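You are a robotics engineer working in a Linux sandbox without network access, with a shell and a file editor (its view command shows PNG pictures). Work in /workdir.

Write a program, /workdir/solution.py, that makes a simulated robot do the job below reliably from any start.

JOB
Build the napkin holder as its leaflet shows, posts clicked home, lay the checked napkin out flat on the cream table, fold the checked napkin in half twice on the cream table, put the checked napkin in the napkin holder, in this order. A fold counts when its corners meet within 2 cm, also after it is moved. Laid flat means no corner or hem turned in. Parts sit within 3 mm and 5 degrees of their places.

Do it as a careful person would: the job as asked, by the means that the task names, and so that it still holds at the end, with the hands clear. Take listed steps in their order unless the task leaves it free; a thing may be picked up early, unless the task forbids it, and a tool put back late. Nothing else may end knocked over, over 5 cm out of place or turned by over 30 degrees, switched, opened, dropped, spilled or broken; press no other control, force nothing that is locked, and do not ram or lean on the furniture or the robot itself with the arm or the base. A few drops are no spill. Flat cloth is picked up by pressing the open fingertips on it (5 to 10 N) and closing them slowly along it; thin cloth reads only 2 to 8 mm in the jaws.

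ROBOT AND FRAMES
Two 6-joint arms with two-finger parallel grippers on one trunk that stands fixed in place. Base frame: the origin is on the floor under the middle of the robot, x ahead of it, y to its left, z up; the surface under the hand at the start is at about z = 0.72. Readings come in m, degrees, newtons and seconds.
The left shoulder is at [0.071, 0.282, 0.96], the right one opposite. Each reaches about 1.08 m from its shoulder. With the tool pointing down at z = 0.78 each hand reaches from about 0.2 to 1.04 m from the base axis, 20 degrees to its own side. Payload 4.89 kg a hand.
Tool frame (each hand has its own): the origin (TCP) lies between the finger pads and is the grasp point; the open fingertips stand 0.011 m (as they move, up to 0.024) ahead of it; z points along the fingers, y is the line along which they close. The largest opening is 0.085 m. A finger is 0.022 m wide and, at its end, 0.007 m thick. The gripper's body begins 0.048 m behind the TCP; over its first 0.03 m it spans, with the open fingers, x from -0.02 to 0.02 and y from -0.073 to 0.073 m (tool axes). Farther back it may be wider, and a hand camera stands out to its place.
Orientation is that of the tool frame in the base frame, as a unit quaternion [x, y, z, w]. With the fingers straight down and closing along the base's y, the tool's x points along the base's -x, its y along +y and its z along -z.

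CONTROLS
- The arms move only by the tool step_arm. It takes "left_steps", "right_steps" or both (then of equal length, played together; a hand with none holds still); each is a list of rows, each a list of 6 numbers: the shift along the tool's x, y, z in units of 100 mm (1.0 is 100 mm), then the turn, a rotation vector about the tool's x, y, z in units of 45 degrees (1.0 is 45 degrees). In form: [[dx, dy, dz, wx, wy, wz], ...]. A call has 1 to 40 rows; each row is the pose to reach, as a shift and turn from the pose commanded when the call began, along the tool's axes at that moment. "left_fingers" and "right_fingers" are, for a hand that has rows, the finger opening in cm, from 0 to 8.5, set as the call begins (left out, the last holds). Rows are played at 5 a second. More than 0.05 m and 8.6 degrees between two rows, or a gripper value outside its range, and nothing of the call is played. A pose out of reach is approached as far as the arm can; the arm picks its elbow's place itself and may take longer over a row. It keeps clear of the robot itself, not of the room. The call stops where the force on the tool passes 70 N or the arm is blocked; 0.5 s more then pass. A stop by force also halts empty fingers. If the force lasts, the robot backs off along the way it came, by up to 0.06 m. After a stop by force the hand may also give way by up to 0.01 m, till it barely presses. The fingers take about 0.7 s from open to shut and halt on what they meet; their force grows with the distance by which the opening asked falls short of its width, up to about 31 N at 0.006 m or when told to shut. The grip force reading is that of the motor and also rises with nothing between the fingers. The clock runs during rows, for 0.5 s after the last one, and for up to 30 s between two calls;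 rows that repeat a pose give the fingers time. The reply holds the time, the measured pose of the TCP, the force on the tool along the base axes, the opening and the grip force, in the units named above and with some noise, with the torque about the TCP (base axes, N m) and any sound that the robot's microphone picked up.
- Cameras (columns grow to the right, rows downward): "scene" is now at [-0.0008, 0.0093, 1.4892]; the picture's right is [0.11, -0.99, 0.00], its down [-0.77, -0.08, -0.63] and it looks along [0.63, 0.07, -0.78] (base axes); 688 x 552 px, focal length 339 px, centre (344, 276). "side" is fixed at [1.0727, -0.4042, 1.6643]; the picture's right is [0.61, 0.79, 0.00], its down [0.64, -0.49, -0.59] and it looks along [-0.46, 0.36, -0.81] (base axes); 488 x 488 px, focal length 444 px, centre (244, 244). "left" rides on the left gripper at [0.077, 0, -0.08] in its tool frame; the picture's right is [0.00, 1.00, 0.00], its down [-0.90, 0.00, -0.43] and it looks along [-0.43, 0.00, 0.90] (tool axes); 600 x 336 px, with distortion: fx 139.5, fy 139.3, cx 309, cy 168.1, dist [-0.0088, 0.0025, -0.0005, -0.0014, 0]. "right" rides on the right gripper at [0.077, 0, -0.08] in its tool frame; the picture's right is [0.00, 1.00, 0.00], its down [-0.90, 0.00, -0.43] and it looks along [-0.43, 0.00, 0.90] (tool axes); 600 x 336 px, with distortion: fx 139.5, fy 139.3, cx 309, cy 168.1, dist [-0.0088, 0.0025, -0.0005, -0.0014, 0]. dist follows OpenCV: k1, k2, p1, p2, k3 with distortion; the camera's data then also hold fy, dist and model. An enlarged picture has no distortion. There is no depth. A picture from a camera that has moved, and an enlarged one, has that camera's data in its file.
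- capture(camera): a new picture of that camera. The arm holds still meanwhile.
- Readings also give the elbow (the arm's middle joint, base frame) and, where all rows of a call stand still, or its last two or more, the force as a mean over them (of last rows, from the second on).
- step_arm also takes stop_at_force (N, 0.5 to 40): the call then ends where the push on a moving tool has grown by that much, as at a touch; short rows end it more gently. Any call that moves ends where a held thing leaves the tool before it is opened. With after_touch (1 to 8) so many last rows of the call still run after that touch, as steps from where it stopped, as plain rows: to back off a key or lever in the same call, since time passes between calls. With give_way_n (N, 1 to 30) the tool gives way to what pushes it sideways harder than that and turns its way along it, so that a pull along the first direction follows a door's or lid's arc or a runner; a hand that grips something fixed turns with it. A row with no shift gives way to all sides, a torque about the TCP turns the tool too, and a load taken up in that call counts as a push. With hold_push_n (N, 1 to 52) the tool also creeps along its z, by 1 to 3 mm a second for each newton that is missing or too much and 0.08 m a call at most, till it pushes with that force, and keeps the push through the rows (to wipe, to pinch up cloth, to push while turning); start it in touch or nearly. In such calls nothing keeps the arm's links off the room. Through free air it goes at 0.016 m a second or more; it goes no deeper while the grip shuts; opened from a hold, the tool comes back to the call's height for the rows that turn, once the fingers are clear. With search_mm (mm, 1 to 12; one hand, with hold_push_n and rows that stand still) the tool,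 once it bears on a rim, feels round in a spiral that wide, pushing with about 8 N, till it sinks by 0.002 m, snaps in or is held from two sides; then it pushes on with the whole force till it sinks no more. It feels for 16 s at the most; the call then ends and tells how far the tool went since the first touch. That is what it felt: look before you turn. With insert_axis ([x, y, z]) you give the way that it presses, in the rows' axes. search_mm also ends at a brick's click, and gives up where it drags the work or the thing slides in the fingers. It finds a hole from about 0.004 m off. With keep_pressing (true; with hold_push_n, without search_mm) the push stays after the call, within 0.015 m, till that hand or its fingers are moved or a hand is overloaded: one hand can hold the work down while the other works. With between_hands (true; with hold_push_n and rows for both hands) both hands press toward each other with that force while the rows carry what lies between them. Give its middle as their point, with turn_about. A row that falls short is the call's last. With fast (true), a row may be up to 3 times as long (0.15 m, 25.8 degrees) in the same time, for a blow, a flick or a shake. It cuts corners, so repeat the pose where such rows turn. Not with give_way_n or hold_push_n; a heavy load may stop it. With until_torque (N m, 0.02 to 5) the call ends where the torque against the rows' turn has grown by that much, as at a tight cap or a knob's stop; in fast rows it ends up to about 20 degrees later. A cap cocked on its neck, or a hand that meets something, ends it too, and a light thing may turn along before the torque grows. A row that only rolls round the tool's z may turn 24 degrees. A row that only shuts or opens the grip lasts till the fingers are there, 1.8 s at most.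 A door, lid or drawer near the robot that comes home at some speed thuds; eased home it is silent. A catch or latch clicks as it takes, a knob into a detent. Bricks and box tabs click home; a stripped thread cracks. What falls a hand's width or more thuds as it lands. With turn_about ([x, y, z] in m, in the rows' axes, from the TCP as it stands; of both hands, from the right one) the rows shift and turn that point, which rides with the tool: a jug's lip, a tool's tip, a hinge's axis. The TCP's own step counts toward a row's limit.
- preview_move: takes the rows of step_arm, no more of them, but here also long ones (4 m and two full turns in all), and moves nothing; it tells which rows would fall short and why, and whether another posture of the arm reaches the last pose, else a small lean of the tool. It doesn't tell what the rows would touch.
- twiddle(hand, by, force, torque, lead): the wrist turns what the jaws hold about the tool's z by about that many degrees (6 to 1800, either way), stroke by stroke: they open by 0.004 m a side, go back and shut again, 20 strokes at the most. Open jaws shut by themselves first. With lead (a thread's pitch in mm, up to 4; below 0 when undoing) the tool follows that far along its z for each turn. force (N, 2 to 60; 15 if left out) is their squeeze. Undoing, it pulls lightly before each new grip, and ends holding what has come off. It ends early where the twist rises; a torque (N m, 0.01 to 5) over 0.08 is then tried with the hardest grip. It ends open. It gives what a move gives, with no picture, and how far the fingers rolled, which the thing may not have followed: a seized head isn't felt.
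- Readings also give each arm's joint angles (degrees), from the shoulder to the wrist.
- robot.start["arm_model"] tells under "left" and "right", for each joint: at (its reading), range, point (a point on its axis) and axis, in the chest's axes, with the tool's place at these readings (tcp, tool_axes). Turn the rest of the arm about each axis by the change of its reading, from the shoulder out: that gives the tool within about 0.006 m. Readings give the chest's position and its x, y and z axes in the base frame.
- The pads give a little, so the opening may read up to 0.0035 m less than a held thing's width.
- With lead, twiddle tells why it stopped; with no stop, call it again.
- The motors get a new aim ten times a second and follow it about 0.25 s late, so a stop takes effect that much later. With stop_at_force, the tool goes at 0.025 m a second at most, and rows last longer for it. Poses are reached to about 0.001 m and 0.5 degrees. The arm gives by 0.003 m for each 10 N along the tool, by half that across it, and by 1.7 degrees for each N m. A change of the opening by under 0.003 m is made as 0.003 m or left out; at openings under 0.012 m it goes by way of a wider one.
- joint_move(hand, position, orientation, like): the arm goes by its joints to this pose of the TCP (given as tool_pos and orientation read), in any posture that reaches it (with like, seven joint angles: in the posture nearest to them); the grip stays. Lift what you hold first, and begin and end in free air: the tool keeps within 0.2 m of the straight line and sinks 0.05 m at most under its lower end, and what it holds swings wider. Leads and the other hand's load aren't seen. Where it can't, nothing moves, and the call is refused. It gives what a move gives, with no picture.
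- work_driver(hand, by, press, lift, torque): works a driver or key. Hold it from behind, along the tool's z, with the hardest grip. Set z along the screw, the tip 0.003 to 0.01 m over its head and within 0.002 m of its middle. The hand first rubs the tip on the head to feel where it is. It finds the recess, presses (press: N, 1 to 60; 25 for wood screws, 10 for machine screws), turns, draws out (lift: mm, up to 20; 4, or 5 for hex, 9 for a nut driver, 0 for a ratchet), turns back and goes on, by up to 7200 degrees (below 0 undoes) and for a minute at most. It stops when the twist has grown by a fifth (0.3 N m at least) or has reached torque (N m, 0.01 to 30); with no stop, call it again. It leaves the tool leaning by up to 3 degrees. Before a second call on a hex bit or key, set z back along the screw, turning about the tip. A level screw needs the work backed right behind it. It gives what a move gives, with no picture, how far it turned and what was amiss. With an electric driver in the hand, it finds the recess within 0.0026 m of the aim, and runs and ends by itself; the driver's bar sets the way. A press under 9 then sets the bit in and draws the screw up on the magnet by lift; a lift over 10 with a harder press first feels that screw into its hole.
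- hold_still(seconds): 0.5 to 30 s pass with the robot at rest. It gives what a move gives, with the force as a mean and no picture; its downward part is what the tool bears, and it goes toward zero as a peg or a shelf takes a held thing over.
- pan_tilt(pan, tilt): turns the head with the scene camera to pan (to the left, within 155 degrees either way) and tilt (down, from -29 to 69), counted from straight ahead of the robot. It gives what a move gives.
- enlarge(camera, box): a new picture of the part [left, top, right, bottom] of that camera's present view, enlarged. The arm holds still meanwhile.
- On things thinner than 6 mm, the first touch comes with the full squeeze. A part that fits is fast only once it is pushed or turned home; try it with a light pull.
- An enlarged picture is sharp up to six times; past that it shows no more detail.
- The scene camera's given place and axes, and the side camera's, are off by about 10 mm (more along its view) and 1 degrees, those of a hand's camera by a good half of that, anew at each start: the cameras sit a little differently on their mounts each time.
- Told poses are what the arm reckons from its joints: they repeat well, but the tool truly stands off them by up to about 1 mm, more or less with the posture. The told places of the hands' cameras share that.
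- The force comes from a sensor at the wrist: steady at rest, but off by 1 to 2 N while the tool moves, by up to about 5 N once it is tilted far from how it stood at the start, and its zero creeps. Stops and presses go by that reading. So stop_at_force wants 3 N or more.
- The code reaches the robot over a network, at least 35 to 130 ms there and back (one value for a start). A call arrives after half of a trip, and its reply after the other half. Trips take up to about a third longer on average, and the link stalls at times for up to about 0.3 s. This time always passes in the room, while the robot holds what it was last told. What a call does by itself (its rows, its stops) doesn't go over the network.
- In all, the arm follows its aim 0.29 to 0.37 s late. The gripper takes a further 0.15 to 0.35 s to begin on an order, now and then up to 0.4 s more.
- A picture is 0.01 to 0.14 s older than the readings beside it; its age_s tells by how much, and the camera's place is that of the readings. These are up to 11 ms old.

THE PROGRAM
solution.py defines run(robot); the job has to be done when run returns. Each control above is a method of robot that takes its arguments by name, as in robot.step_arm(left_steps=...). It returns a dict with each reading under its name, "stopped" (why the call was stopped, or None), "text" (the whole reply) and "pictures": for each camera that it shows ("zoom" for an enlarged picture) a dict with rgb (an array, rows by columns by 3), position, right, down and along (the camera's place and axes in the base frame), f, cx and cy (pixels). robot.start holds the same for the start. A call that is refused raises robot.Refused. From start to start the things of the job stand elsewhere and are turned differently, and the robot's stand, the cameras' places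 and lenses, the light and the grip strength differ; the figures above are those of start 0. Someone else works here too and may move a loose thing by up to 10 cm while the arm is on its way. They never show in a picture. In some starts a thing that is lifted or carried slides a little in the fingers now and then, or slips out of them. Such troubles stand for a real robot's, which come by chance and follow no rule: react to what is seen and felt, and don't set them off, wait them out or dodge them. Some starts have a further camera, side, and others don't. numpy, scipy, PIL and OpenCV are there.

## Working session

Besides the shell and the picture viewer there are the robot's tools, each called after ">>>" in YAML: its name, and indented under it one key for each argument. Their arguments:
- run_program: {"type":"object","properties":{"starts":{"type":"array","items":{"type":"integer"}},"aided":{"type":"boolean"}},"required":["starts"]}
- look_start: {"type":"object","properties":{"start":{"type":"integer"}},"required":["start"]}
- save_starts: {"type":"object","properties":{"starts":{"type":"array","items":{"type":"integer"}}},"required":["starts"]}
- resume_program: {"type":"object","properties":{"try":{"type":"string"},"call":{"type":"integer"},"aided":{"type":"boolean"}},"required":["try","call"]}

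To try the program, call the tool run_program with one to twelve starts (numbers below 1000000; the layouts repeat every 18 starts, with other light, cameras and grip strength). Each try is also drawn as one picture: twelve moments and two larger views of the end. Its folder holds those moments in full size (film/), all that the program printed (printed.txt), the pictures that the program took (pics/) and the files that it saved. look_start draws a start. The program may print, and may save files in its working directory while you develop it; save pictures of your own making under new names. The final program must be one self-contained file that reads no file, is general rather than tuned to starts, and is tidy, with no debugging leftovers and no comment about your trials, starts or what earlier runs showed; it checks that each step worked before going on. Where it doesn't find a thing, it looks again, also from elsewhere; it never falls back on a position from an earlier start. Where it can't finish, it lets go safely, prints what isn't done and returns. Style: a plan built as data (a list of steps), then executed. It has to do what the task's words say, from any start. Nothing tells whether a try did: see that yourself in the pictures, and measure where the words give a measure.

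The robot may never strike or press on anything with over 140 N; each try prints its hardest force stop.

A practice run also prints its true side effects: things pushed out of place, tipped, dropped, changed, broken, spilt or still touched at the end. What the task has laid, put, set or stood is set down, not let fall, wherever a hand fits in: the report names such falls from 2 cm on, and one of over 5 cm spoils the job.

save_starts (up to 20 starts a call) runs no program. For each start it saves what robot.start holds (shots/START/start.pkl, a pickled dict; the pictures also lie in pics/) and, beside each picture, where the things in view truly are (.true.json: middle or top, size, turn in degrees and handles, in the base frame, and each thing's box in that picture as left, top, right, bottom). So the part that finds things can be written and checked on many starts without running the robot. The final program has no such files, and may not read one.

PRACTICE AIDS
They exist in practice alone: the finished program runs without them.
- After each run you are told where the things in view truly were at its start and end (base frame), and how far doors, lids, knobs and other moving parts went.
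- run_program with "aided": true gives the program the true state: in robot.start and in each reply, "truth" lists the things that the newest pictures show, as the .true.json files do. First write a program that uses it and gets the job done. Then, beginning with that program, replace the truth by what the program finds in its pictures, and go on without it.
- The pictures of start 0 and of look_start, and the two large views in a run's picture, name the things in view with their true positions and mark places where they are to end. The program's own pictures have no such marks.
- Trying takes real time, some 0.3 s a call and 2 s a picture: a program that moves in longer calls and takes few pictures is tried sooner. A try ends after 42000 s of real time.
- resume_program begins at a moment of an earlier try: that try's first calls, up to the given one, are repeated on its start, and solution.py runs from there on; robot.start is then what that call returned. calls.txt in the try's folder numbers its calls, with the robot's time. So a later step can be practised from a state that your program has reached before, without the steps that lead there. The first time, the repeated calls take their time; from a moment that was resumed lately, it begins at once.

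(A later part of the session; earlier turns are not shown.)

```bash
cd /workdir; cat src/fold.py
```

```text
# ---------------------------------------------------------------- folding the napkin

HALF, STRIPE, HEM, JAMMED = 0.156, 0.0064, 0.009, 0.0045
# Stops as (way from the middle of the folded napkin's place, height, share of the lean).
LANDING = ((-0.17, 0.188, 0), (-0.16, 0.15, 0), (-0.06, 0.109, 0), (0.026, 0.028, 0.57))
Manner = collections.namedtuple("Manner", "width stretch landing leaving")
HALVING = Manner(SIDE, 0.01, LANDING + ((0.057, 0.008, 1),), ((0.09, 0.022, 0.85), (0.082, 0.04, 0.3), (0.07, 0.04, 0)))
QUARTERING = Manner(SIDE / 2, 0.004, LANDING + ((0.057, 0.004, 1), (0.054, 0.008, 1)), ((0.045, 0.06, 0),))
Fold = collections.namedtuple("Fold", "cost holds tools spin way centre lean manner")


def line_pinches(bench, ends, acrosses, gaps=(0.012,), hem=STILL):
    """The ways for both hands to raise a small, even pleat at the two ends of a line. Where two hems lie on each other at its
    first end, facing the way `hem`, only the fingertips' corners press on them, which drives the lower one too."""
    return two_handed(bench, [Hold(end, across, STILL, 0.038, lean=lean) for end, across, lean in zip(ends, acrosses, (hem, STILL))], gaps)


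def swinging(bench, tools, place, spin, height, spread=0.0):
    """The stops that carry the hanging napkin to that place and turn it on the way."""
    start = held_line(tools)[0]
    for share in np.linspace(0, 1, 2 + int(abs(spin) / 25))[:-1]:
        yield swung(bench, tools, start + share * (at_height(place, TABLE) - start) + UP * height, share * spin, spread=spread)


def fold_course(bench, plan, tools, spread=0.0):
    """The stops that hang the halves up, those that draw them onto the table, the front one underneath, and those
    that take the open fingers off them."""
    def along(path):
        return (swung(bench, tools, plan.centre + plan.way * s + UP * z, plan.spin, plan.way, plan.lean * leaned, spread)
                for s, z, leaned in path)

    lifting = swinging(bench, tools, plan.centre + plan.way * LANDING[0][0], plan.spin, LANDING[0][1], spread)
    return lifting, along(plan.manner.landing), along(plan.manner.leaving)


def best_fold(bench, starts, manner, sequel):
    """The cheapest fold that the arms can do, or None. `starts` holds (cost, holds, tools, front); `sequel` tells the cost
    of the step that follows a fold."""
    blocks, plans, known, best = bench.blocks(), [], {}, None
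    for angle, x, y in itertools.product(range(0, 360, 30), (0, -0.04, -0.08, 0.05), (0, -0.05, 0.06, 0.12)):
        way, centre = direction(angle), bench.spot + vec(x, y, 0)
        foot = rim_of(centre + way * LANDING[0][0], way, 0, manner.width)
        if min(clearance(bench, rim_of(centre, way, HALF + 0.01, manner.width), blocks[1:]), leeway(foot, blocks[1:])) > 0.01:
            for (cost, holds, tools, front), lean in itertools.product(starts, (35, 20)):
                spin = wrap(angle - heading(front))
                if abs(spin) < 115:
                    cost += 2 * norm(centre - bench.spot) + abs(spin) * manner.width / 33 + abs(wrap(angle, 90)) / 200 + (35 - lean) / 20
                    plans.append(Fold(cost, holds, tools, spin, way, centre, lean, manner))
    for plan in sorted(plans, key=lambda plan: plan.cost):
        if best is not None and plan.cost > best.cost - 0.1:
            break
        key = id(plan.centre)
        if plan.cost + known.get(key, 0) < (best.cost if best else np.inf) and passes(
                bench, plan.tools, itertools.chain(*fold_course(bench, plan, plan.tools)), blocks):
            if key not in known:
                known[key] = sequel(plan)
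            if plan.cost + known[key] < (best.cost if best else np.inf):
                best = plan._replace(cost=plan.cost + known[key])
    return best


def first_fold(bench, napkin):
    starts = []
    for k in range(2):
        a, b, c, d = np.roll(napkin.corners, -k, 0)
        ends = np.array([a + b, d + c]) / 2
        inward = unit(ends[1] - ends[0]) * 0.03
        for cost, holds, tools in line_pinches(bench, ends + (inward, -inward), (unit(b - a), unit(c - d)), (0.012, 0.07)):
            starts += [(0.5 * cost, holds, tools, np.cross(UP, inward) * sense) for sense in (1, -1)]

    def sequel(plan):
        pinches = line_pinches(bench, plan.centre + np.outer((1, -1), plan.way) * (HALF / 2 - 0.015), [np.cross(UP, plan.way)] * 2)
        return 2 * max(0.05, min((cost for cost, _, _ in pinches), default=np.inf) - 0.7)

    return best_fold(bench, starts, HALVING, sequel)


def second_starts(bench, napkin):
    middle, long, short = napkin.box()
    ends = np.array([np.mean([napkin.edge(middle + short * k, long * sense) for k in (-0.3, 0.3)], axis=0) for sense in (1, -1)])
    hem, across = unit(short) * np.sign(short @ bench.hems[0]), unit(ends[0] - ends[1])
    points = [napkin.edge(ends.mean(0), out) - out * inset for out, inset in ((hem, 0), (-hem, 0.012))]
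    return [(0.7 * cost, holds, tools, np.cross(UP, hem) * sense)
            for cost, holds, tools in line_pinches(bench, points, (across, across), (0.012, 0.045), hem) for sense in (1, -1)]


def second_fold(bench, napkin):
    """The same grip has to take the napkin on into the holder."""
    def sequel(plan):
        *_, tools = fold_course(bench, plan, plan.tools)[2]
        return 0 if any(stowings(bench, [(0, None, tools, plan.way)])) else np.inf

    starts = [(plan.cost, *start[1:]) for start in second_starts(bench, napkin) for plan in itertools.islice(stowings(bench, [start]), 1)]
    return best_fold(bench, starts, QUARTERING, sequel)


def stripe_offset(view, point, across, along):
    """How far from the point, along `across`, the clearest white stripe lies, or None; it is looked at over the stretch `along`."""
    offsets = np.arange(-0.024, 0.0245, 0.001)
    places = point + np.outer(offsets, across)[:, None] + np.outer(np.linspace(0, 1, 15), along)
    profile = ndimage.gaussian_filter1d(np.median(view.sample(view.project(places), view.logs[..., 0]), axis=1), 1.5)
    ridge = profile[7:-7] - np.maximum(profile[:-14], profile[14:])
    weights = np.maximum(ridge - ridge.max() / 2, 0)
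    return float(offsets[7:-7] @ weights / weights.sum()) if ridge.max() > 0.12 else None


def hem_offset(view, point, out):
    """How far out from the point the cloth ends."""
    offsets = np.arange(-0.015, 0.03, 0.0005)
    places = point + np.outer(offsets, out)[:, None] + np.outer(np.linspace(-0.024, 0.024, 17), np.cross(UP, out))
    red, _, blue = untinted(view)
    profile = np.median(view.sample(view.project(places), blue - red), axis=1)
    bare = profile[-6:].mean()
    end = np.flatnonzero(profile > bare + 0.1).max(initial=0)
    return offsets[np.flatnonzero(profile > (bare + profile[max(0, end - 6)]) / 2).max(initial=0)]


def centred(bench, napkin, hand, tool, hold):
    """The tool pose moved so that the napkin's middle line lies midway between the fingers, and leaning fingers press just
    inside the hem. That line is the edge of the middle stripe which faces the white hem."""
    view = bench.eyes[hand].look(area(hold.point, 0.06, 0))
    offset = stripe_offset(view, hold.point, hold.across, unit(napkin.middle - hold.point) * 0.025)
    if offset is not None:
        white = np.sign(napkin.paleness(hold.across) - napkin.paleness(-hold.across))
        tool = shifted(tool, hold.across * (offset + white * STRIPE / 2))
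    note('centred', hand, offset, round(napkin.paleness(hold.across) - napkin.paleness(-hold.across), 2))
    if hold.lean.any():
        tool = shifted(tool, hold.lean * (np.clip(hem_offset(view, hold.point, hold.lean), -0.008, 0.014) - HEM))
        note('hem', hem_offset(view, hold.point, hold.lean), 'white' * bool(napkin.paleness(hold.lean) > 0.15))
    return tool


def pinch_line(bench, tools, holds):
    """Pinch all the layers at both ends of the line; tells whether the hands hold them. While a layer stays flat or the
    pleat jams, the fingers smooth it out again and take another bite."""
    rig, hem = bench.rig, sum(hold.lean for hold in holds.values())
    push = FIRM if hem.any() else PUSH
    # Coming down on a slant, the fingertips lay the edge of the first fold over outward.
    press_on(bench, tools, push, -hem * 0.008)
    for next_bite in (0.046, 0.048, 0.04, 0.048, 0.06):
        if pinch(bench, holds, push) and all(TWO_LAYERS * hold.lean.any() < rig.opening(hand) < JAMMED for hand, hold in holds.items()):
            return True
        dbg_tip(bench, 'thin', bench.hems, STILL)
        rig.stay(HANDS, 5, hold_push_n=push)
        rig.stay(HANDS, 6, fingers=next_bite, hold_push_n=push)
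        bench.pinches = []
    return False


def take_fold(bench, napkin, plan):
    """Pinch all the napkin's layers as the plan says; tells the ways in which its open sides will face once it is turned."""
    if plan is None:
        raise Spoilt("the napkin does not lie as it should, or not within reach")
    holds, hems = plan.holds, bench.hems
    dbg_plan('fold', plan.tools)
    note('plan', round(plan.cost, 2), 'spin', round(plan.spin), 'way', round(heading(plan.way)), plan.lean)
    hover(bench, plan.tools, holds)
    for _ in range(2):
        check_unmoved(bench, "left", napkin)
        if pinch_line(bench, {hand: centred(bench, napkin, hand, tool, holds[hand]) for hand, tool in plan.tools.items()}, holds):
            dbg_tip(bench, 'shut', hems, STILL)
            bench.hems = []
            return [turn(UP, plan.spin) @ hem for hem in hems]
        move_hands(bench, [raised(present(bench, HANDS), 0.04)], 0.1)
        glide(bench, [raised(plan.tools, 0.1)], 0.12, fingers=holds["left"].bite)
    raise Spoilt("the fingers do not catch all the layers")


def press_flat(bench, way):
    """Press the pleat under the fingertips down, which leans that way."""
    bench.rig.stay(HANDS, 1, fingers=0.004)
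    tools = {hand: touching(at_height(apply(tool, UP * TIP), TABLE), tool[:3, :3]) for hand, tool in present(bench, HANDS).items()}
    press_on(bench, tools, PUSH, way * 0.008)
    move_hands(bench, [raised(present(bench, HANDS), 0.06)], 0.12)


def fold(bench, napkin, plan):
    """Pinch up the middle line, so that the halves hang together, draw them onto the table and open the fingers; tells the
    stops that lead on from there."""
    hems, tools = take_fold(bench, napkin, plan), present(bench, HANDS)
    carry(bench, [next(fold_course(bench, plan, tools)[0])], 0.12)
    lifting, landing, leaving = map(list, fold_course(bench, plan, tools, draw_taut(bench, plan.manner.stretch)))
    dbg_tip(bench, 'hang', hems, -UP * 0.15)
    bench.napkin, bench.trail = plan.centre, -plan.way
    carry(bench, lifting[1:] + landing, 0.1)
    dbg_hands(bench, 'down', HANDS[:1])
    release(bench, 0.022)
    dbg_tip(bench, 'loose', hems, -plan.way * 0.16, 3)
    bench.hems = hems + [-plan.way]
    return leaving


def halved(bench, napkin):
    return len(bench.hems) == 1 and napkin.measures(SIDE, SIDE / 2)


def see_half(bench):
    napkin = last_seen(bench)
    if not halved(bench, napkin):
        raise Spoilt("the halves do not meet")
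    return napkin


def fold_once(bench):
    napkin = last_seen(bench)
    plan = first_fold(bench, napkin) if napkin.flat else None
    move_hands(bench, fold(bench, napkin, plan), 0.1)
    press_flat(bench, plan.way)
    lift_off(bench, HANDS)
    bench.seen = see_half(bench)


def fold_again(bench):
    """The open fingers stay about the fold, ready to take it on to the holder."""
    napkin = see_half(bench)
    bench.onward = fold(bench, napkin, second_fold(bench, napkin))
    bench.rig.stay(HANDS, 10)


# ---------------------------------------------------------------- putting it away

# Stops as (way from the holder's middle, height, lean).
OVER_WALL = ((-0.165, 0.22, 0), (-0.165, 0.175, 0), (-0.1, 0.16, 10), (-0.03, 0.112, 20))
INTO_HOLDER = ((0.022, 0.064, 20), (0.052, 0.036, 12), (0.066, 0.022, 4))
OUT_OF_HOLDER = ((0.07, 0.034, 2), (0.076, 0.066, 0), (0.076, 0.14, 0))
Stowing = collections.namedtuple("Stowing", "cost tools spin way shift")


def stow_course(bench, plan):
    """The stops that hang the folded napkin up before the holder, those that draw it over its side, which bends its end back,
    those that lay it down, and those that take the open fingers off it."""
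    def along(path):
        return (swung(bench, plan.tools, middle + plan.way * s + UP * z, plan.spin, plan.way, lean, slack=30) for s, z, lean in path)

    middle = at_height(bench.holder[:3, 3], TABLE)
    lifting = swinging(bench, plan.tools, middle + plan.way * OVER_WALL[0][0], plan.spin, OVER_WALL[0][1])
    return itertools.chain(lifting, along(OVER_WALL[:1])), along(OVER_WALL[1:]), along(INTO_HOLDER), along(OUT_OF_HOLDER)


def with_holder_slid(bench, shift):
    imagined = copy.copy(bench)
    imagined.holder = shifted(bench.holder, shift)
    return imagined


def stowings(bench, starts, shifts=(STILL,)):
    """The ways, cheapest first, to take the napkin from one of the starts into the holder, slid by one of the shifts."""
    plans = []
    for (cost, _, tools, front), k, shift in itertools.product(starts, range(4), shifts):
        way = direction(heading(bench.holder[:3, 0]) + 90 * k)
        stretch = max(norm((bench.holder[:3, 3] + shift + way * 0.07 - bench.rig.arms[hand].root)[:2]) for hand in tools)
        # Other things may lie close behind the holder and to its right.
        spin, crowded = wrap(heading(way) - heading(front)), max(0, way[1], -way[0])
        if abs(spin) < 115:
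            cost += abs(spin) / 200 + 1.5 * crowded + 0.15 * np.count_nonzero(shift) + norm(shift) + 6 * max(0, stretch - 0.91)
            plans.append(Stowing(cost, tools, spin, way, shift))
    for plan in sorted(plans, key=lambda plan: plan.cost):
        imagined = with_holder_slid(bench, plan.shift)
        if passes(imagined, plan.tools, itertools.chain(*stow_course(imagined, plan)), imagined.blocks()):
            yield plan


def holder_shifts(bench, napkin):
    """The ways to slide the holder toward the robot's middle that keep it on the table and off the napkin."""
    yield STILL
    for x, y in itertools.product((0, -0.04, -0.08, -0.11), (0.06, 0.12, 0.17, 0.22, 0.27)):
        imagined = with_holder_slid(bench, vec(x, y, 0))
        plate = rim_of(imagined.holder[:3, 3], imagined.holder[:3, 0], *SLAB.half[:2] * 2)
        if min(inside(bench.table, plate).min() + 0.02, leeway(plate, bench.fixtures()[1:])) > 0.003 \
                and not on_holder(imagined, napkin.rim, 0.03).any():
            yield vec(x, y, 0)


def best_shift(bench, napkin):
    """How the holder is to be slid so that the halved napkin can be folded and taken on into it, or None."""
    plans = stowings(bench, second_starts(bench, napkin), list(holder_shifts(bench, napkin)))
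    return next((plan.shift for plan in plans if second_fold(with_holder_slid(bench, plan.shift), napkin)), None)


def fetch_holder(bench):
    """Turn the halved napkin lengthwise, so that the hands work side by side, and slide the holder to where both reach it."""
    napkin = see_half(bench)
    askew = wrap(heading(napkin.box()[1]), 180)
    shift = best_shift(bench, napkin) if abs(askew) < 25 else None
    if shift is None:
        turn_napkin(bench, napkin, pivot(bench), -askew)
        napkin = see_half(bench)
        shift = best_shift(bench, napkin)
    note('plan fetch', shift)
    if shift is None:
        raise Spoilt("the hands cannot take the napkin from there to the holder")
    for seat, way in ((NEAR_SLAT, AHEAD), (LEFT_SLAT, LEFT)):
        if shift @ way:
            pull_holder(bench, seat, shift * way)
    if not shift.any():
        check_holder(bench)
    bench.seen = napkin


def put_away(bench):
    """Shut the fingers on the last fold again and lay the napkin in the holder."""
    rising, hems, bench.onward = bench.onward, bench.hems, None
    plan = rising and next(stowings(bench, [(0, None, rising[-1], -hems[-1])]), None)
    note('plan', plan and (round(plan.cost, 2), round(plan.spin), round(heading(plan.way))))
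    if not plan or not shut(bench, HANDS):
        raise Spoilt("the fingers have lost the fold")
    dbg_hands(bench, 'shut', HANDS)
    lifting, crossing, landing, leaving = map(list, stow_course(bench, plan))
    bench.hems = []
    carry(bench, rising + lifting, 0.1)
    dbg_tip(bench, 'stow', hems, -UP * 0.15)
    if not any(track_holder(copy.copy(bench), [bench.eyes[hand].look(holder_box(bench))]) for hand in HANDS[::-1]):
        raise Spoilt("the holder is no longer where it was")
    carry(bench, crossing, 0.1)
    bench.napkin = at_height(bench.holder[:3, 3], TABLE)
    carry(bench, landing, 0.025, stop_at_force=15)
    dbg_hands(bench, 'in', HANDS)
    release(bench, 0.022)
    move_hands(bench, leaving, 0.1)
    bench.hems = [turn(UP, plan.spin) @ hem for hem in hems]
    lift_off(bench, HANDS)


# ---------------------------------------------------------------- checking the corners

def corner_cloth(view, tip):
    """The napkin's points about that tip, as the view shows them against the holder's plate."""
    plan = Plan(tip, 0.06, 0.0005, PLATE_TOP + 0.002)
    red, _, blue = (np.nan_to_num(plan.draw(view, colour)) for colour in untinted(view))
    dyed = ndimage.binary_opening(blue - red > 0.42, iterations=2)
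    if not dyed.any():
        raise Trouble("the napkin's corner does not show")
    hems = (blue - red > 0.05) & (blue > np.median(blue[dyed]) - 0.36)
    labels, _ = ndimage.label(ndimage.binary_opening(dyed | hems, iterations=2))
    return plan.places(np.argwhere(labels == np.bincount(labels[dyed]).argmax()))


def stagger(cloth, out):
    """How far apart the layers' corners lie at the tip that points that way."""
    first, second = (cloth[np.argmax(cloth @ direction(heading(out) + angle))] for angle in (30, -30))
    return norm(first - second)


def slant_view(bench, tip, out):
    """A picture of the tip that points that way, from low over the napkin."""
    blocks = bench.blocks()
    for lean, angle, hand, side in itertools.product((0, 15, 30), (0, 25, -25, 45, -45), HANDS[::-1], (90, -90)):
        arm, eye = bench.rig.arms[hand], bench.eyes[hand]
        axes = leaning(arm.root - tip, lean) @ facing(heading(out) + angle + side)
        tool = pose(tip - direction(heading(out) + angle) * 0.21 + UP * 0.17 - axes @ eye.mount[:3, 3], axes)
        if bench.room(hand, tool, WIDE, blocks) > 0.012 and arm.margin(tool) > 8:
            bench.take_over(hand)
            bench.travel(hand, tool, fingers=WIDE)
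            return eye.look(area(tip, 0.05))
    raise Trouble("no camera gets to the napkin's corner")


def rise(view, cloth, tip, out):
    """How far a corner stands up at the tip: in the slant view it seems to reach out farther than the cloth seen from above."""
    dbg_corner(view)
    return ((corner_cloth(view, tip) @ out).max() - (cloth @ out).max()) * (view.place - tip)[2] / ((tip - view.place) @ out)


def check_corners(bench):
    """Make sure that the napkin lies in the holder with its four corners together."""
    napkin, out = see_napkin(bench), unit(sum(bench.hems))
    if not napkin.measures(SIDE / 2, SIDE / 2) or not on_holder(bench, napkin.rim, -0.015).all():
        raise Spoilt("the napkin does not lie neatly in the holder")
    tip = napkin.tip(out).place
    view = look_down(bench, tip, 0.3, 0.06)
    dbg_corner(view)
    cloth, slant = corner_cloth(view, tip), slant_view(bench, tip, out)
    across, height = stagger(cloth, out), rise(slant, cloth, tip, out)
    dbg_result(bench, across, height)
    dbg_low(bench, tip, out, view, slant)
    if np.hypot(across, height) > 0.014:
        raise Spoilt("the napkin's corners do not meet")
    dbg_again()
```

```bash
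cd /workdir; cat src/hands.py src/main.py
```

```text
# ---------------------------------------------------------------- hands on cloth

LIGHT, PUSH, FIRM, STILL = 1.7, 6, 14, np.zeros(3)
NARROW, IRON, WIDE, TWO_LAYERS = 0.014, 0.07, 0.084, 0.00225
# Two fingertips, `bite` apart along `across`, press on the cloth about `point` and go to the opening `end` while the hand
# moves by `drag`. A `single` hold is to take only the uppermost of several layers. With `lean`, the hand has to lean that way.
Hold = collections.namedtuple("Hold", "point across drag bite end single lean", defaults=(0.008, False, STILL))


def look_down(bench, middle, distance, half=None):
    """A picture from as straight above the place as either hand's camera can get."""
    options, blocks = [], bench.blocks()
    for hand, yaw, lean in itertools.product(HANDS, (0, 90, -90, 170, -170), range(0, 60, 10)):
        root = bench.rig.arms[hand].root
        axes = turn(direction(heading(middle - root) - 90), lean) @ facing(yaw)
        tool = bench.eyes[hand].aim(middle, distance, axes, 0.07)
        if bench.room(hand, tool, 0.085, blocks) > 0.02:
            options.append((lean + abs(yaw) / 40 + 3 * norm(middle - root), hand, tool))
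    if not options:
        raise Trouble("no camera gets over that place")
    _, hand, tool = min(options, key=lambda option: option[0])
    bench.take_over(hand)
    bench.travel(hand, tool, fingers=0.085)
    return bench.eyes[hand].look(None if half is None else area(middle, half, 0))


def on_holder(bench, points, margin=0.0):
    return np.abs(apply(np.linalg.inv(bench.holder), points)[..., :2]).max(-1) < SLAB.half[0] + margin


def ground(bench, point):
    """The point on what bears the cloth there: the holder's plate or the table."""
    return at_height(point, PLATE_TOP if on_holder(bench, point) else TABLE)


def see_napkin(bench):
    """The napkin's outline; where it is not all in view, the camera follows it or searches."""
    places = [bench.spot + LEFT * y for y in (0, 0.3, -0.3, -0.6)]
    middle = places[1] if bench.napkin is None else bench.napkin
    distance, half = (0.42, 0.15) if len(bench.hems) == 2 else (0.46, 0.255)

    def allowed(points):
        hidden = (points[..., 0] > bench.back + 0.01) & (points[..., 1] < bench.back_end - 0.03)
        return (inside(bench.table, points) > -0.02) & ~hidden

    for _ in range(7):
        view = look_down(bench, middle, distance, half)
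        napkin, whole = trace(view, ground(bench, middle), allowed)
        dbg_cloth(bench, view, napkin, whole)
        if whole and norm(napkin.middle - middle) < 0.12:
            bench.napkin = at_height(napkin.middle, TABLE)
            return napkin
        if napkin is None and not places:
            break
        middle = places.pop(0) if napkin is None else at_height(napkin.middle, TABLE)
        distance = min(distance + 0.04, 0.56)
        half = 0.55 * distance
    raise Trouble("the napkin does not show")


def last_seen(bench):
    napkin, bench.seen = bench.seen or see_napkin(bench), None
    return napkin


def leaning(way, degrees):
    """The turn that swings the fingertips back against that way."""
    return turn(direction(heading(way) + 90), degrees)


def fingertips(bench, hand):
    return apply(bench.rig.tool(hand), UP * tip_reach(bench.rig.opening(hand)))


def present(bench, hands):
    return {hand: bench.rig.tool(hand) for hand in hands}


def raised(tools, height, aside=STILL):
    return {hand: shifted(tool, UP * height + aside) for hand, tool in tools.items()}


def dragged(tools, holds):
    return {hand: shifted(tool, holds[hand].drag) for hand, tool in tools.items()}


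def reaching(bench, hand, point, axes, most=60):
    """Like touching, with the tool swung out of these axes as little as the arm needs, by `most` degrees at most."""
    arm, tools = bench.rig.arms[hand], []
    pivot = direction(heading(point - arm.root) - 90)
    for swing in (swing for swing in (0, 10, -10, 20, -20, 30, 40, 50, 60) if swing <= most):
        tools.append(touching(point, turn(pivot, swing) @ axes))
        if arm.margin(tools[-1]) > 10:
            return tools[-1]
    return max(tools, key=arm.margin)


def contacts(bench, hand, hold):
    """The poses, cheapest first with their cost, that put both fingertips down for that hold."""
    found, arm, blocks = [], bench.rig.arms[hand], bench.blocks()[1:]
    for side, tilt in itertools.product((90, -90), (0, 8, -8, 15, -15, 28, -28, 40, -40)):
        axes = facing(heading(hold.across) + side, tilt)
        if -axes[:, 2] @ hold.lean < 0.1 * norm(hold.lean):
            continue
        tool = touching(ground(bench, hold.point - axes[:, 0] * 0.011 * np.sign(tilt)), axes, hold.bite)
        room = min(bench.room(hand, shifted(tool, shift + UP * 0.005), max(hold.bite, 0.06), blocks)
                   for shift in (STILL, UP * 0.1, hold.drag * 1.3, hold.drag + UP * 0.1)[:4 if hold.drag.any() else 2])
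        if room > 0.002:
            found.append((abs(tilt) / 20 + (arm.yaw(tool) / 250) ** 2 + max(0, 12 - arm.margin(tool)) / 8 + 20 * max(0, 0.02 - room), tool))
    return sorted(found, key=lambda contact: contact[0])


def takes(bench, holds, gap=0.012):
    """The cheapest ways, as (cost, tools), in which one hand or both can take their holds and stay that far apart."""
    found = {}
    choices = itertools.product(*(contacts(bench, hand, hold)[:14] for hand, hold in holds.items()))
    for cost, choice in sorted(((sum(cost for cost, _ in choice), choice) for choice in choices), key=lambda item: item[0]):
        tools = {hand: tool for hand, (_, tool) in zip(holds, choice)}
        sides = tuple(tool[:3, 1] @ holds[hand].across > 0 for hand, tool in tools.items())
        if sides not in found and (len(tools) == 1 or min(apart(bench, tools), apart(bench, dragged(tools, holds))) > gap):
            found[sides] = cost, tools
    return list(found.values())


def either_hand(first, second):
    """The ways to share two holds between the hands without crossing the arms much."""
    return [dict(zip(HANDS, pair)) for pair in ((first, second), (second, first)) if unit(pair[0].point - pair[1].point)[1] > -0.28]


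def two_handed(bench, holds, gaps=(0.012,)):
    """The ways for both hands to take the two holds with those gaps between them, as (cost, holds, tools)."""
    return list({cost: (cost, pair, tools) for pair in either_hand(*holds) for gap in gaps
                 for cost, tools in takes(bench, pair, gap)}.values())


def shared_out(bench, holds):
    """Deals the holds out in turns, as (holds, tools): to both hands at once where they stay well apart and do not pull
    against each other."""
    while holds:
        first, holds = holds[0], holds[1:]
        shares = [{hand: first} for hand in HANDS] + [pair for hold in holds if unit(first.drag) @ unit(hold.drag) > -0.5
                                                      for pair in either_hand(first, hold)]
        turns = [(cost + (len(share) == 1) * (0.8 + 0.5 * all(tool[2, 3] > TABLE + 0.2 for tool in present(bench, share).values())),
                  share, tools) for share in shares for cost, tools in takes(bench, share, 0.05)[:1]]
        if turns:
            _, share, tools = min(turns, key=lambda option: option[0])
            holds = [hold for hold in holds if not any(hold is taken for taken in share.values())]
            yield share, tools


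def passes(bench, start, stops, blocks):
    """Can the hands go on from the start through the stops, each a pose by hand, without winding a wrist round?"""
    arms, legs = bench.rig.arms, []
    for stop in stops:
        for hand, tool in stop.items():
            if arms[hand].margin(tool) < 6 or abs(arms[hand].yaw(tool) - arms[hand].yaw(start[hand])) > 100 \
                    or norm((tool[:3, 3] - arms[hand].root)[:2]) < 0.235:
                return False
            if bench.room(hand, tool, 0.02, blocks[1:] if apply(tool, UP * TIP)[2] < TABLE + 0.02 else blocks) < 0.001:
                return False
            legs.append((hand, start[hand], tool))
        if len(stop) == 2 and apart(bench, stop) < 0.004:
            return False
        start = stop
    return all(bench.room(hand, arms[hand].line(begin, end)[0](0.5), 0.02, blocks[1:]) > 0 for hand, begin, end in legs)


def held_line(tools):
    """The middle, on the table, between the shut fingertips, and the way from there to those of the first hand."""
    tips = [at_height(apply(tool, UP * TIP), TABLE) for tool in tools.values()]
    return (tips[0] + tips[-1]) / 2, (tips[0] - tips[-1]) / 2


def swung(bench, tools, place, spin, way=AHEAD, lean=0.0, spread=0.0, slack=20):
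    """The hands moved as one to that place: turned about the vertical by `spin`, leaned, and each by `spread` farther
    from the other. Where an arm needs it, its hand swings out of that lean by up to `slack`."""
    half = held_line(tools)[1]
    half = turn(UP, spin) @ (half + unit(half) * spread)
    return {hand: reaching(bench, hand, place + half * SIDES[hand], leaning(way, lean) @ turn(UP, spin) @ tool[:3, :3], slack)
            for hand, tool in tools.items()}


def move_hands(bench, stops, speed, **options):
    """Move through the stops, each a tool pose by hand."""
    return bench.rig.follow({hand: [stop[hand] for stop in stops] for hand in stops[0]}, speed=speed, **options)


def glide(bench, stops, speed, **options):
    """Move through the stops and make sure that the hands arrive."""
    reply = move_hands(bench, stops, speed, **options)
    if reply["stopped"] or any(norm(bench.rig.place(hand) - tool[:3, 3]) > 0.01 for hand, tool in stops[-1].items()):
        raise Trouble(f"the hands did not get there: {reply['stopped']}")


def hover(bench, tools, holds):
    """Bring one hand or both to 0.1 m over these poses; two hands come in together, each from its own side."""
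    rig, blocks, above = bench.rig, bench.blocks(), raised(tools, 0.1)
    if len(tools) == 1:
        hand, = tools
        bench.take_over(hand)
        return bench.travel(hand, above[hand], fingers=holds[hand].bite)
    for hand in sorted(HANDS, key=lambda hand: SIDES[hand] * rig.place(hand)[1]):
        aside = (shifted(above[hand], (LEFT * SIDES[hand] + UP / 3) * y) for y in (0.12, 0.08, 0.04))
        bench.travel(hand, next((tool for tool in aside if bench.room(hand, tool, 0.06, blocks) > 0.005), above[hand]),
                     fingers=holds[hand].bite)
    glide(bench, [above], 0.15)


def check_unmoved(bench, hand, napkin):
    """Make sure, from close by, that the napkin still lies as it was seen."""
    view, rim = bench.eyes[hand].look(napkin.rim), napkin.rim[::5]
    rim = rim[np.linalg.norm(rim - fingertips(bench, hand), axis=1) < 0.22]
    inward = np.array([unit(napkin.middle - point) for point in rim])
    within, beyond = blueness(view, rim + inward * 0.018), blueness(view, rim - inward * 0.022)
    wrong = np.sum(within < 0.1) + np.sum(beyond > 0.35)
    note('unmoved', wrong, np.isfinite(within).sum())
    if wrong > 0.25 * np.isfinite(within).sum() + 2:
        raise Trouble("the napkin is no longer where it was")


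def press_on(bench, tools, push, slant=STILL):
    """Lower the fingertips to these poses, moving by `slant` as they come down, till they press on the cloth."""
    glide(bench, [raised(tools, 0.025, -slant)], 0.12)
    move_hands(bench, [raised(tools, 0.002)], 0.025, stop_at_force=6)
    bench.rig.stay(list(tools), 4, hold_push_n=push)


def holding(bench, hand):
    return 0.0002 < bench.rig.opening(hand) < 0.018


def shut(bench, hands):
    """Shut the fingers, anew if they stay slack; tells whether all hold cloth."""
    rig, weak, bench.pinches = bench.rig, list(hands), sorted({*bench.pinches, *hands})
    for openings in ((0,), (0,), (0.006, 0)):
        for opening in openings if weak else ():
            rig.stay(weak, 4, fingers=opening)
        weak = [hand for hand in hands if rig.state[hand + "_gripper_force"] < 14]
        note('weak', [(rig.opening(hand), rig.state[hand + '_gripper_force']) for hand in weak]) if weak else 0
    note('pinch', [(rig.opening(hand), rig.state[hand + '_gripper_force']) for hand in hands])
    return all(holding(bench, hand) for hand in hands)


def pinch(bench, holds, push):
    """Gather the cloth under the pressing fingertips into a pleat, take the weight off them and shut them; tells whether all
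    have caught it."""
    rig = bench.rig
    longest, bench.pinches = max(norm(hold.drag) for hold in holds.values()), sorted({*bench.pinches, *holds})
    if move_hands(bench, [dragged(present(bench, holds), holds)], max(longest / 4, 0.001),
                  rest=1 if longest else 4, fingers=min(hold.end for hold in holds.values()), hold_push_n=push)["stopped"]:
        raise Trouble("the fingers met something hard while they shut")
    rig.follow({hand: [shifted(rig.tool(hand), UP * (0.00065 * max(rig.force(hand)[2] - 1.5, push - 2) + 0.005 * hold.single))]
                for hand, hold in holds.items()})
    return shut(bench, holds)


def ironing(tool, middle):
    """How a hand moves while it opens, so that the finger nearer to the napkin's middle stays where it is."""
    across = unit(at_height(tool[:3, 1], 0))
    return across * np.clip(2 * across @ unit(apply(tool, UP * TIP) - middle), -1, 1) * (IRON / 2 + 0.002)


def withdrawn(tools):
    return {hand: shifted(tool, UP * 0.05 - tool[:3, 2] * 0.03) for hand, tool in tools.items()}


def iron_out(bench, hands, middle):
    """Open these pinches on the table, so that the fingers smooth the gathered cloth away from its middle where there is room."""
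    blocks, ends = bench.blocks()[1:], {}
    bench.rig.stay(hands, 5, hold_push_n=PUSH)
    for hand, tool in present(bench, hands).items():
        end = shifted(tool, ironing(tool, middle))
        ends[hand] = end if bench.room(hand, end, IRON, blocks) > 0 else tool
    longest = max(norm(end[:3, 3] - bench.rig.place(hand)) for hand, end in ends.items())
    move_hands(bench, [ends], max(0.005, longest / 2), rest=2, fingers=IRON, hold_push_n=PUSH)
    bench.pinches = [hand for hand in bench.pinches if hand not in hands]
    move_hands(bench, [raised(present(bench, hands), 0.015), withdrawn(present(bench, hands))], 0.12)


def release(bench, opening):
    bench.rig.stay(bench.pinches, 4, fingers=opening)
    bench.pinches = []


def carry(bench, stops, speed, **options):
    """Move the cloth through the stops."""
    glide(bench, stops, speed, **options)
    if not all(holding(bench, hand) for hand in stops[0]):
        raise Trouble("the cloth has slipped from the fingers")


def draw_taut(bench, most):
    """Move the hands apart, each by `most` at most, till the cloth pulls; tells how far each is to stay out."""
    before = held_line(present(bench, HANDS))[1]
    bench.rig.follow({hand: [shifted(bench.rig.tool(hand), unit(before) * side * most)] for hand, side in SIDES.items()},
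                     speed=0.025, stop_at_force=3)
    after = held_line(present(bench, HANDS))[1]
    note('span', round(2 * norm(before), 3), round(2 * norm(after), 3))
    return max(0.0, norm(after) - norm(before) - 0.003)


def lift_off(bench, hands):
    """Raise the hands well clear, so that no cloth stays caught on a finger; arms that lie close together draw apart."""
    rig, blocks, ends = bench.rig, bench.blocks(), {}
    close = apart(bench, present(bench, HANDS)) < 0.08
    for hand in HANDS if close else hands:
        home, rise = unit(at_height(rig.arms[hand].root - rig.place(hand), 0)), max(0, TABLE + 0.24 - rig.place(hand)[2])
        options = [shifted(rig.tool(hand), UP * rise + home * back + LEFT * SIDES[hand] * 0.08 * close)
                   for back in (0.06 * close, 0.1, 0.18, 0, -0.05)]
        ends[hand] = max(options, key=lambda tool: min(bench.room(hand, tool, WIDE, blocks), 0.01))
    move_hands(bench, [ends], 0.15)


def draw_back(bench, hands):
    for hand in hands:
        if bench.rig.place(hand)[2] < TABLE + 0.1:
            move_hands(bench, [withdrawn(present(bench, [hand]))], 0.1)
    if hands:
        lift_off(bench, hands)
    for hand in hands:
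        bench.park(hand)


def lay_down(bench, hands):
    """Let the cloth that hangs from these hands sink onto the free spot."""
    tools = present(bench, hands)
    middle, half = held_line(tools)
    height = max(0.25, max(fingertips(bench, hand)[2] for hand in hands) - TABLE)
    bench.napkin, bench.trail = bench.spot, None
    for place in (middle + UP * height, bench.spot + UP * height, bench.spot + UP * 0.03):
        move_hands(bench, [{hand: reaching(bench, hand, place + half * SIDES[hand], facing(bench.rig.arms[hand].yaw(tool)))
                            for hand, tool in tools.items()}], 0.15)


def free_hands(bench):
    """Lay down whatever cloth the hands still hold, let go and draw the hands back."""
    laden = [hand for hand in bench.pinches if holding(bench, hand)]
    if any(fingertips(bench, hand)[2] > TABLE + 0.06 for hand in laden):
        draw_back(bench, [hand for hand in HANDS if hand not in laden])
        lay_down(bench, laden)
    if bench.pinches:
        release(bench, 0.035)
    draw_back(bench, HANDS)


# ---------------------------------------------------------------- the plan

Step = collections.namedtuple("Step", "name action arguments recovery attempts")


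def recover_napkin(bench):
    bench.seen = bench.onward = None
    free_hands(bench)


FRESH_START = Step("slide the holder aside", clear_spot, (), recover_napkin, 4)
PLAN = [
    Step("find the base and its parts", get_bearings, (), None, 3),
    Step("click the far left post home", fit_part, (("post", 0),), sort_out_parts, 6),
    Step("click the far right post home", fit_part, (("post", 3),), sort_out_parts, 6),
    Step("click the near left post home", fit_part, (("post", 1),), sort_out_parts, 6),
    Step("click the near right post home", fit_part, (("post", 2),), sort_out_parts, 6),
    Step("slide the left slat in", fit_part, (LEFT_SLAT,), sort_out_parts, 6),
    Step("slide the right slat in", fit_part, (RIGHT_SLAT,), sort_out_parts, 6),
    Step("slide the near slat in", fit_part, (NEAR_SLAT,), sort_out_parts, 6),
    Step("slide the far slat in", fit_part, (FAR_SLAT,), sort_out_parts, 6),
    Step("find room for the napkin", choose_spot, (), None, 3),
    FRESH_START,
    Step("lay the napkin out flat", lay_flat, (), recover_napkin, 3),
    Step("fold the napkin in half", fold_once, (), recover_napkin, 10),
    Step("bring the holder near", fetch_holder, (), recover_napkin, 10),
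    Step("fold the napkin in half again", fold_again, (), recover_napkin, 10),
    Step("put the napkin in the holder", put_away, (), recover_napkin, 8),
    Step("check that its corners meet", check_corners, (), recover_napkin, 8),
    Step("take the hands away", draw_back, (HANDS,), None, 2),
]


def work_through(bench, mishaps):
    """Carry the plan out, with new attempts where a step fails; tells the steps that are not done."""
    failures, index, recovery = collections.Counter(), 0, None
    while index < len(PLAN):
        step = PLAN[index]
        try:
            if recovery is not None:
                recovery(bench)
            note('STEP', step.name, round(time.time() - T0))
            step.action(bench, *step.arguments)
            index, recovery = index + 1, None
        except mishaps as trouble:
            print(f"{step.name}: {trouble}")
            note('TROUBLE', trouble, '' if isinstance(trouble, Trouble) else traceback.format_exc())
            failures[step.name] += 1
            index, recovery = PLAN.index(FRESH_START) if isinstance(trouble, Spoilt) else index, step.recovery
            if failures[step.name] >= step.attempts:
                break
    return PLAN[index:]


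def run(robot):
    bench, mishaps = Bench(robot), (Trouble, robot.Refused, ValueError, LookupError)
    undone = work_through(bench, mishaps)
    for let_go_of in (put_back, free_hands) if undone else ():
        try:
            let_go_of(bench)
        except mishaps as trouble:
            print(f"letting go: {trouble}")
    print("Not done: " + "; ".join(step.name for step in undone) if undone else "Done.")
```

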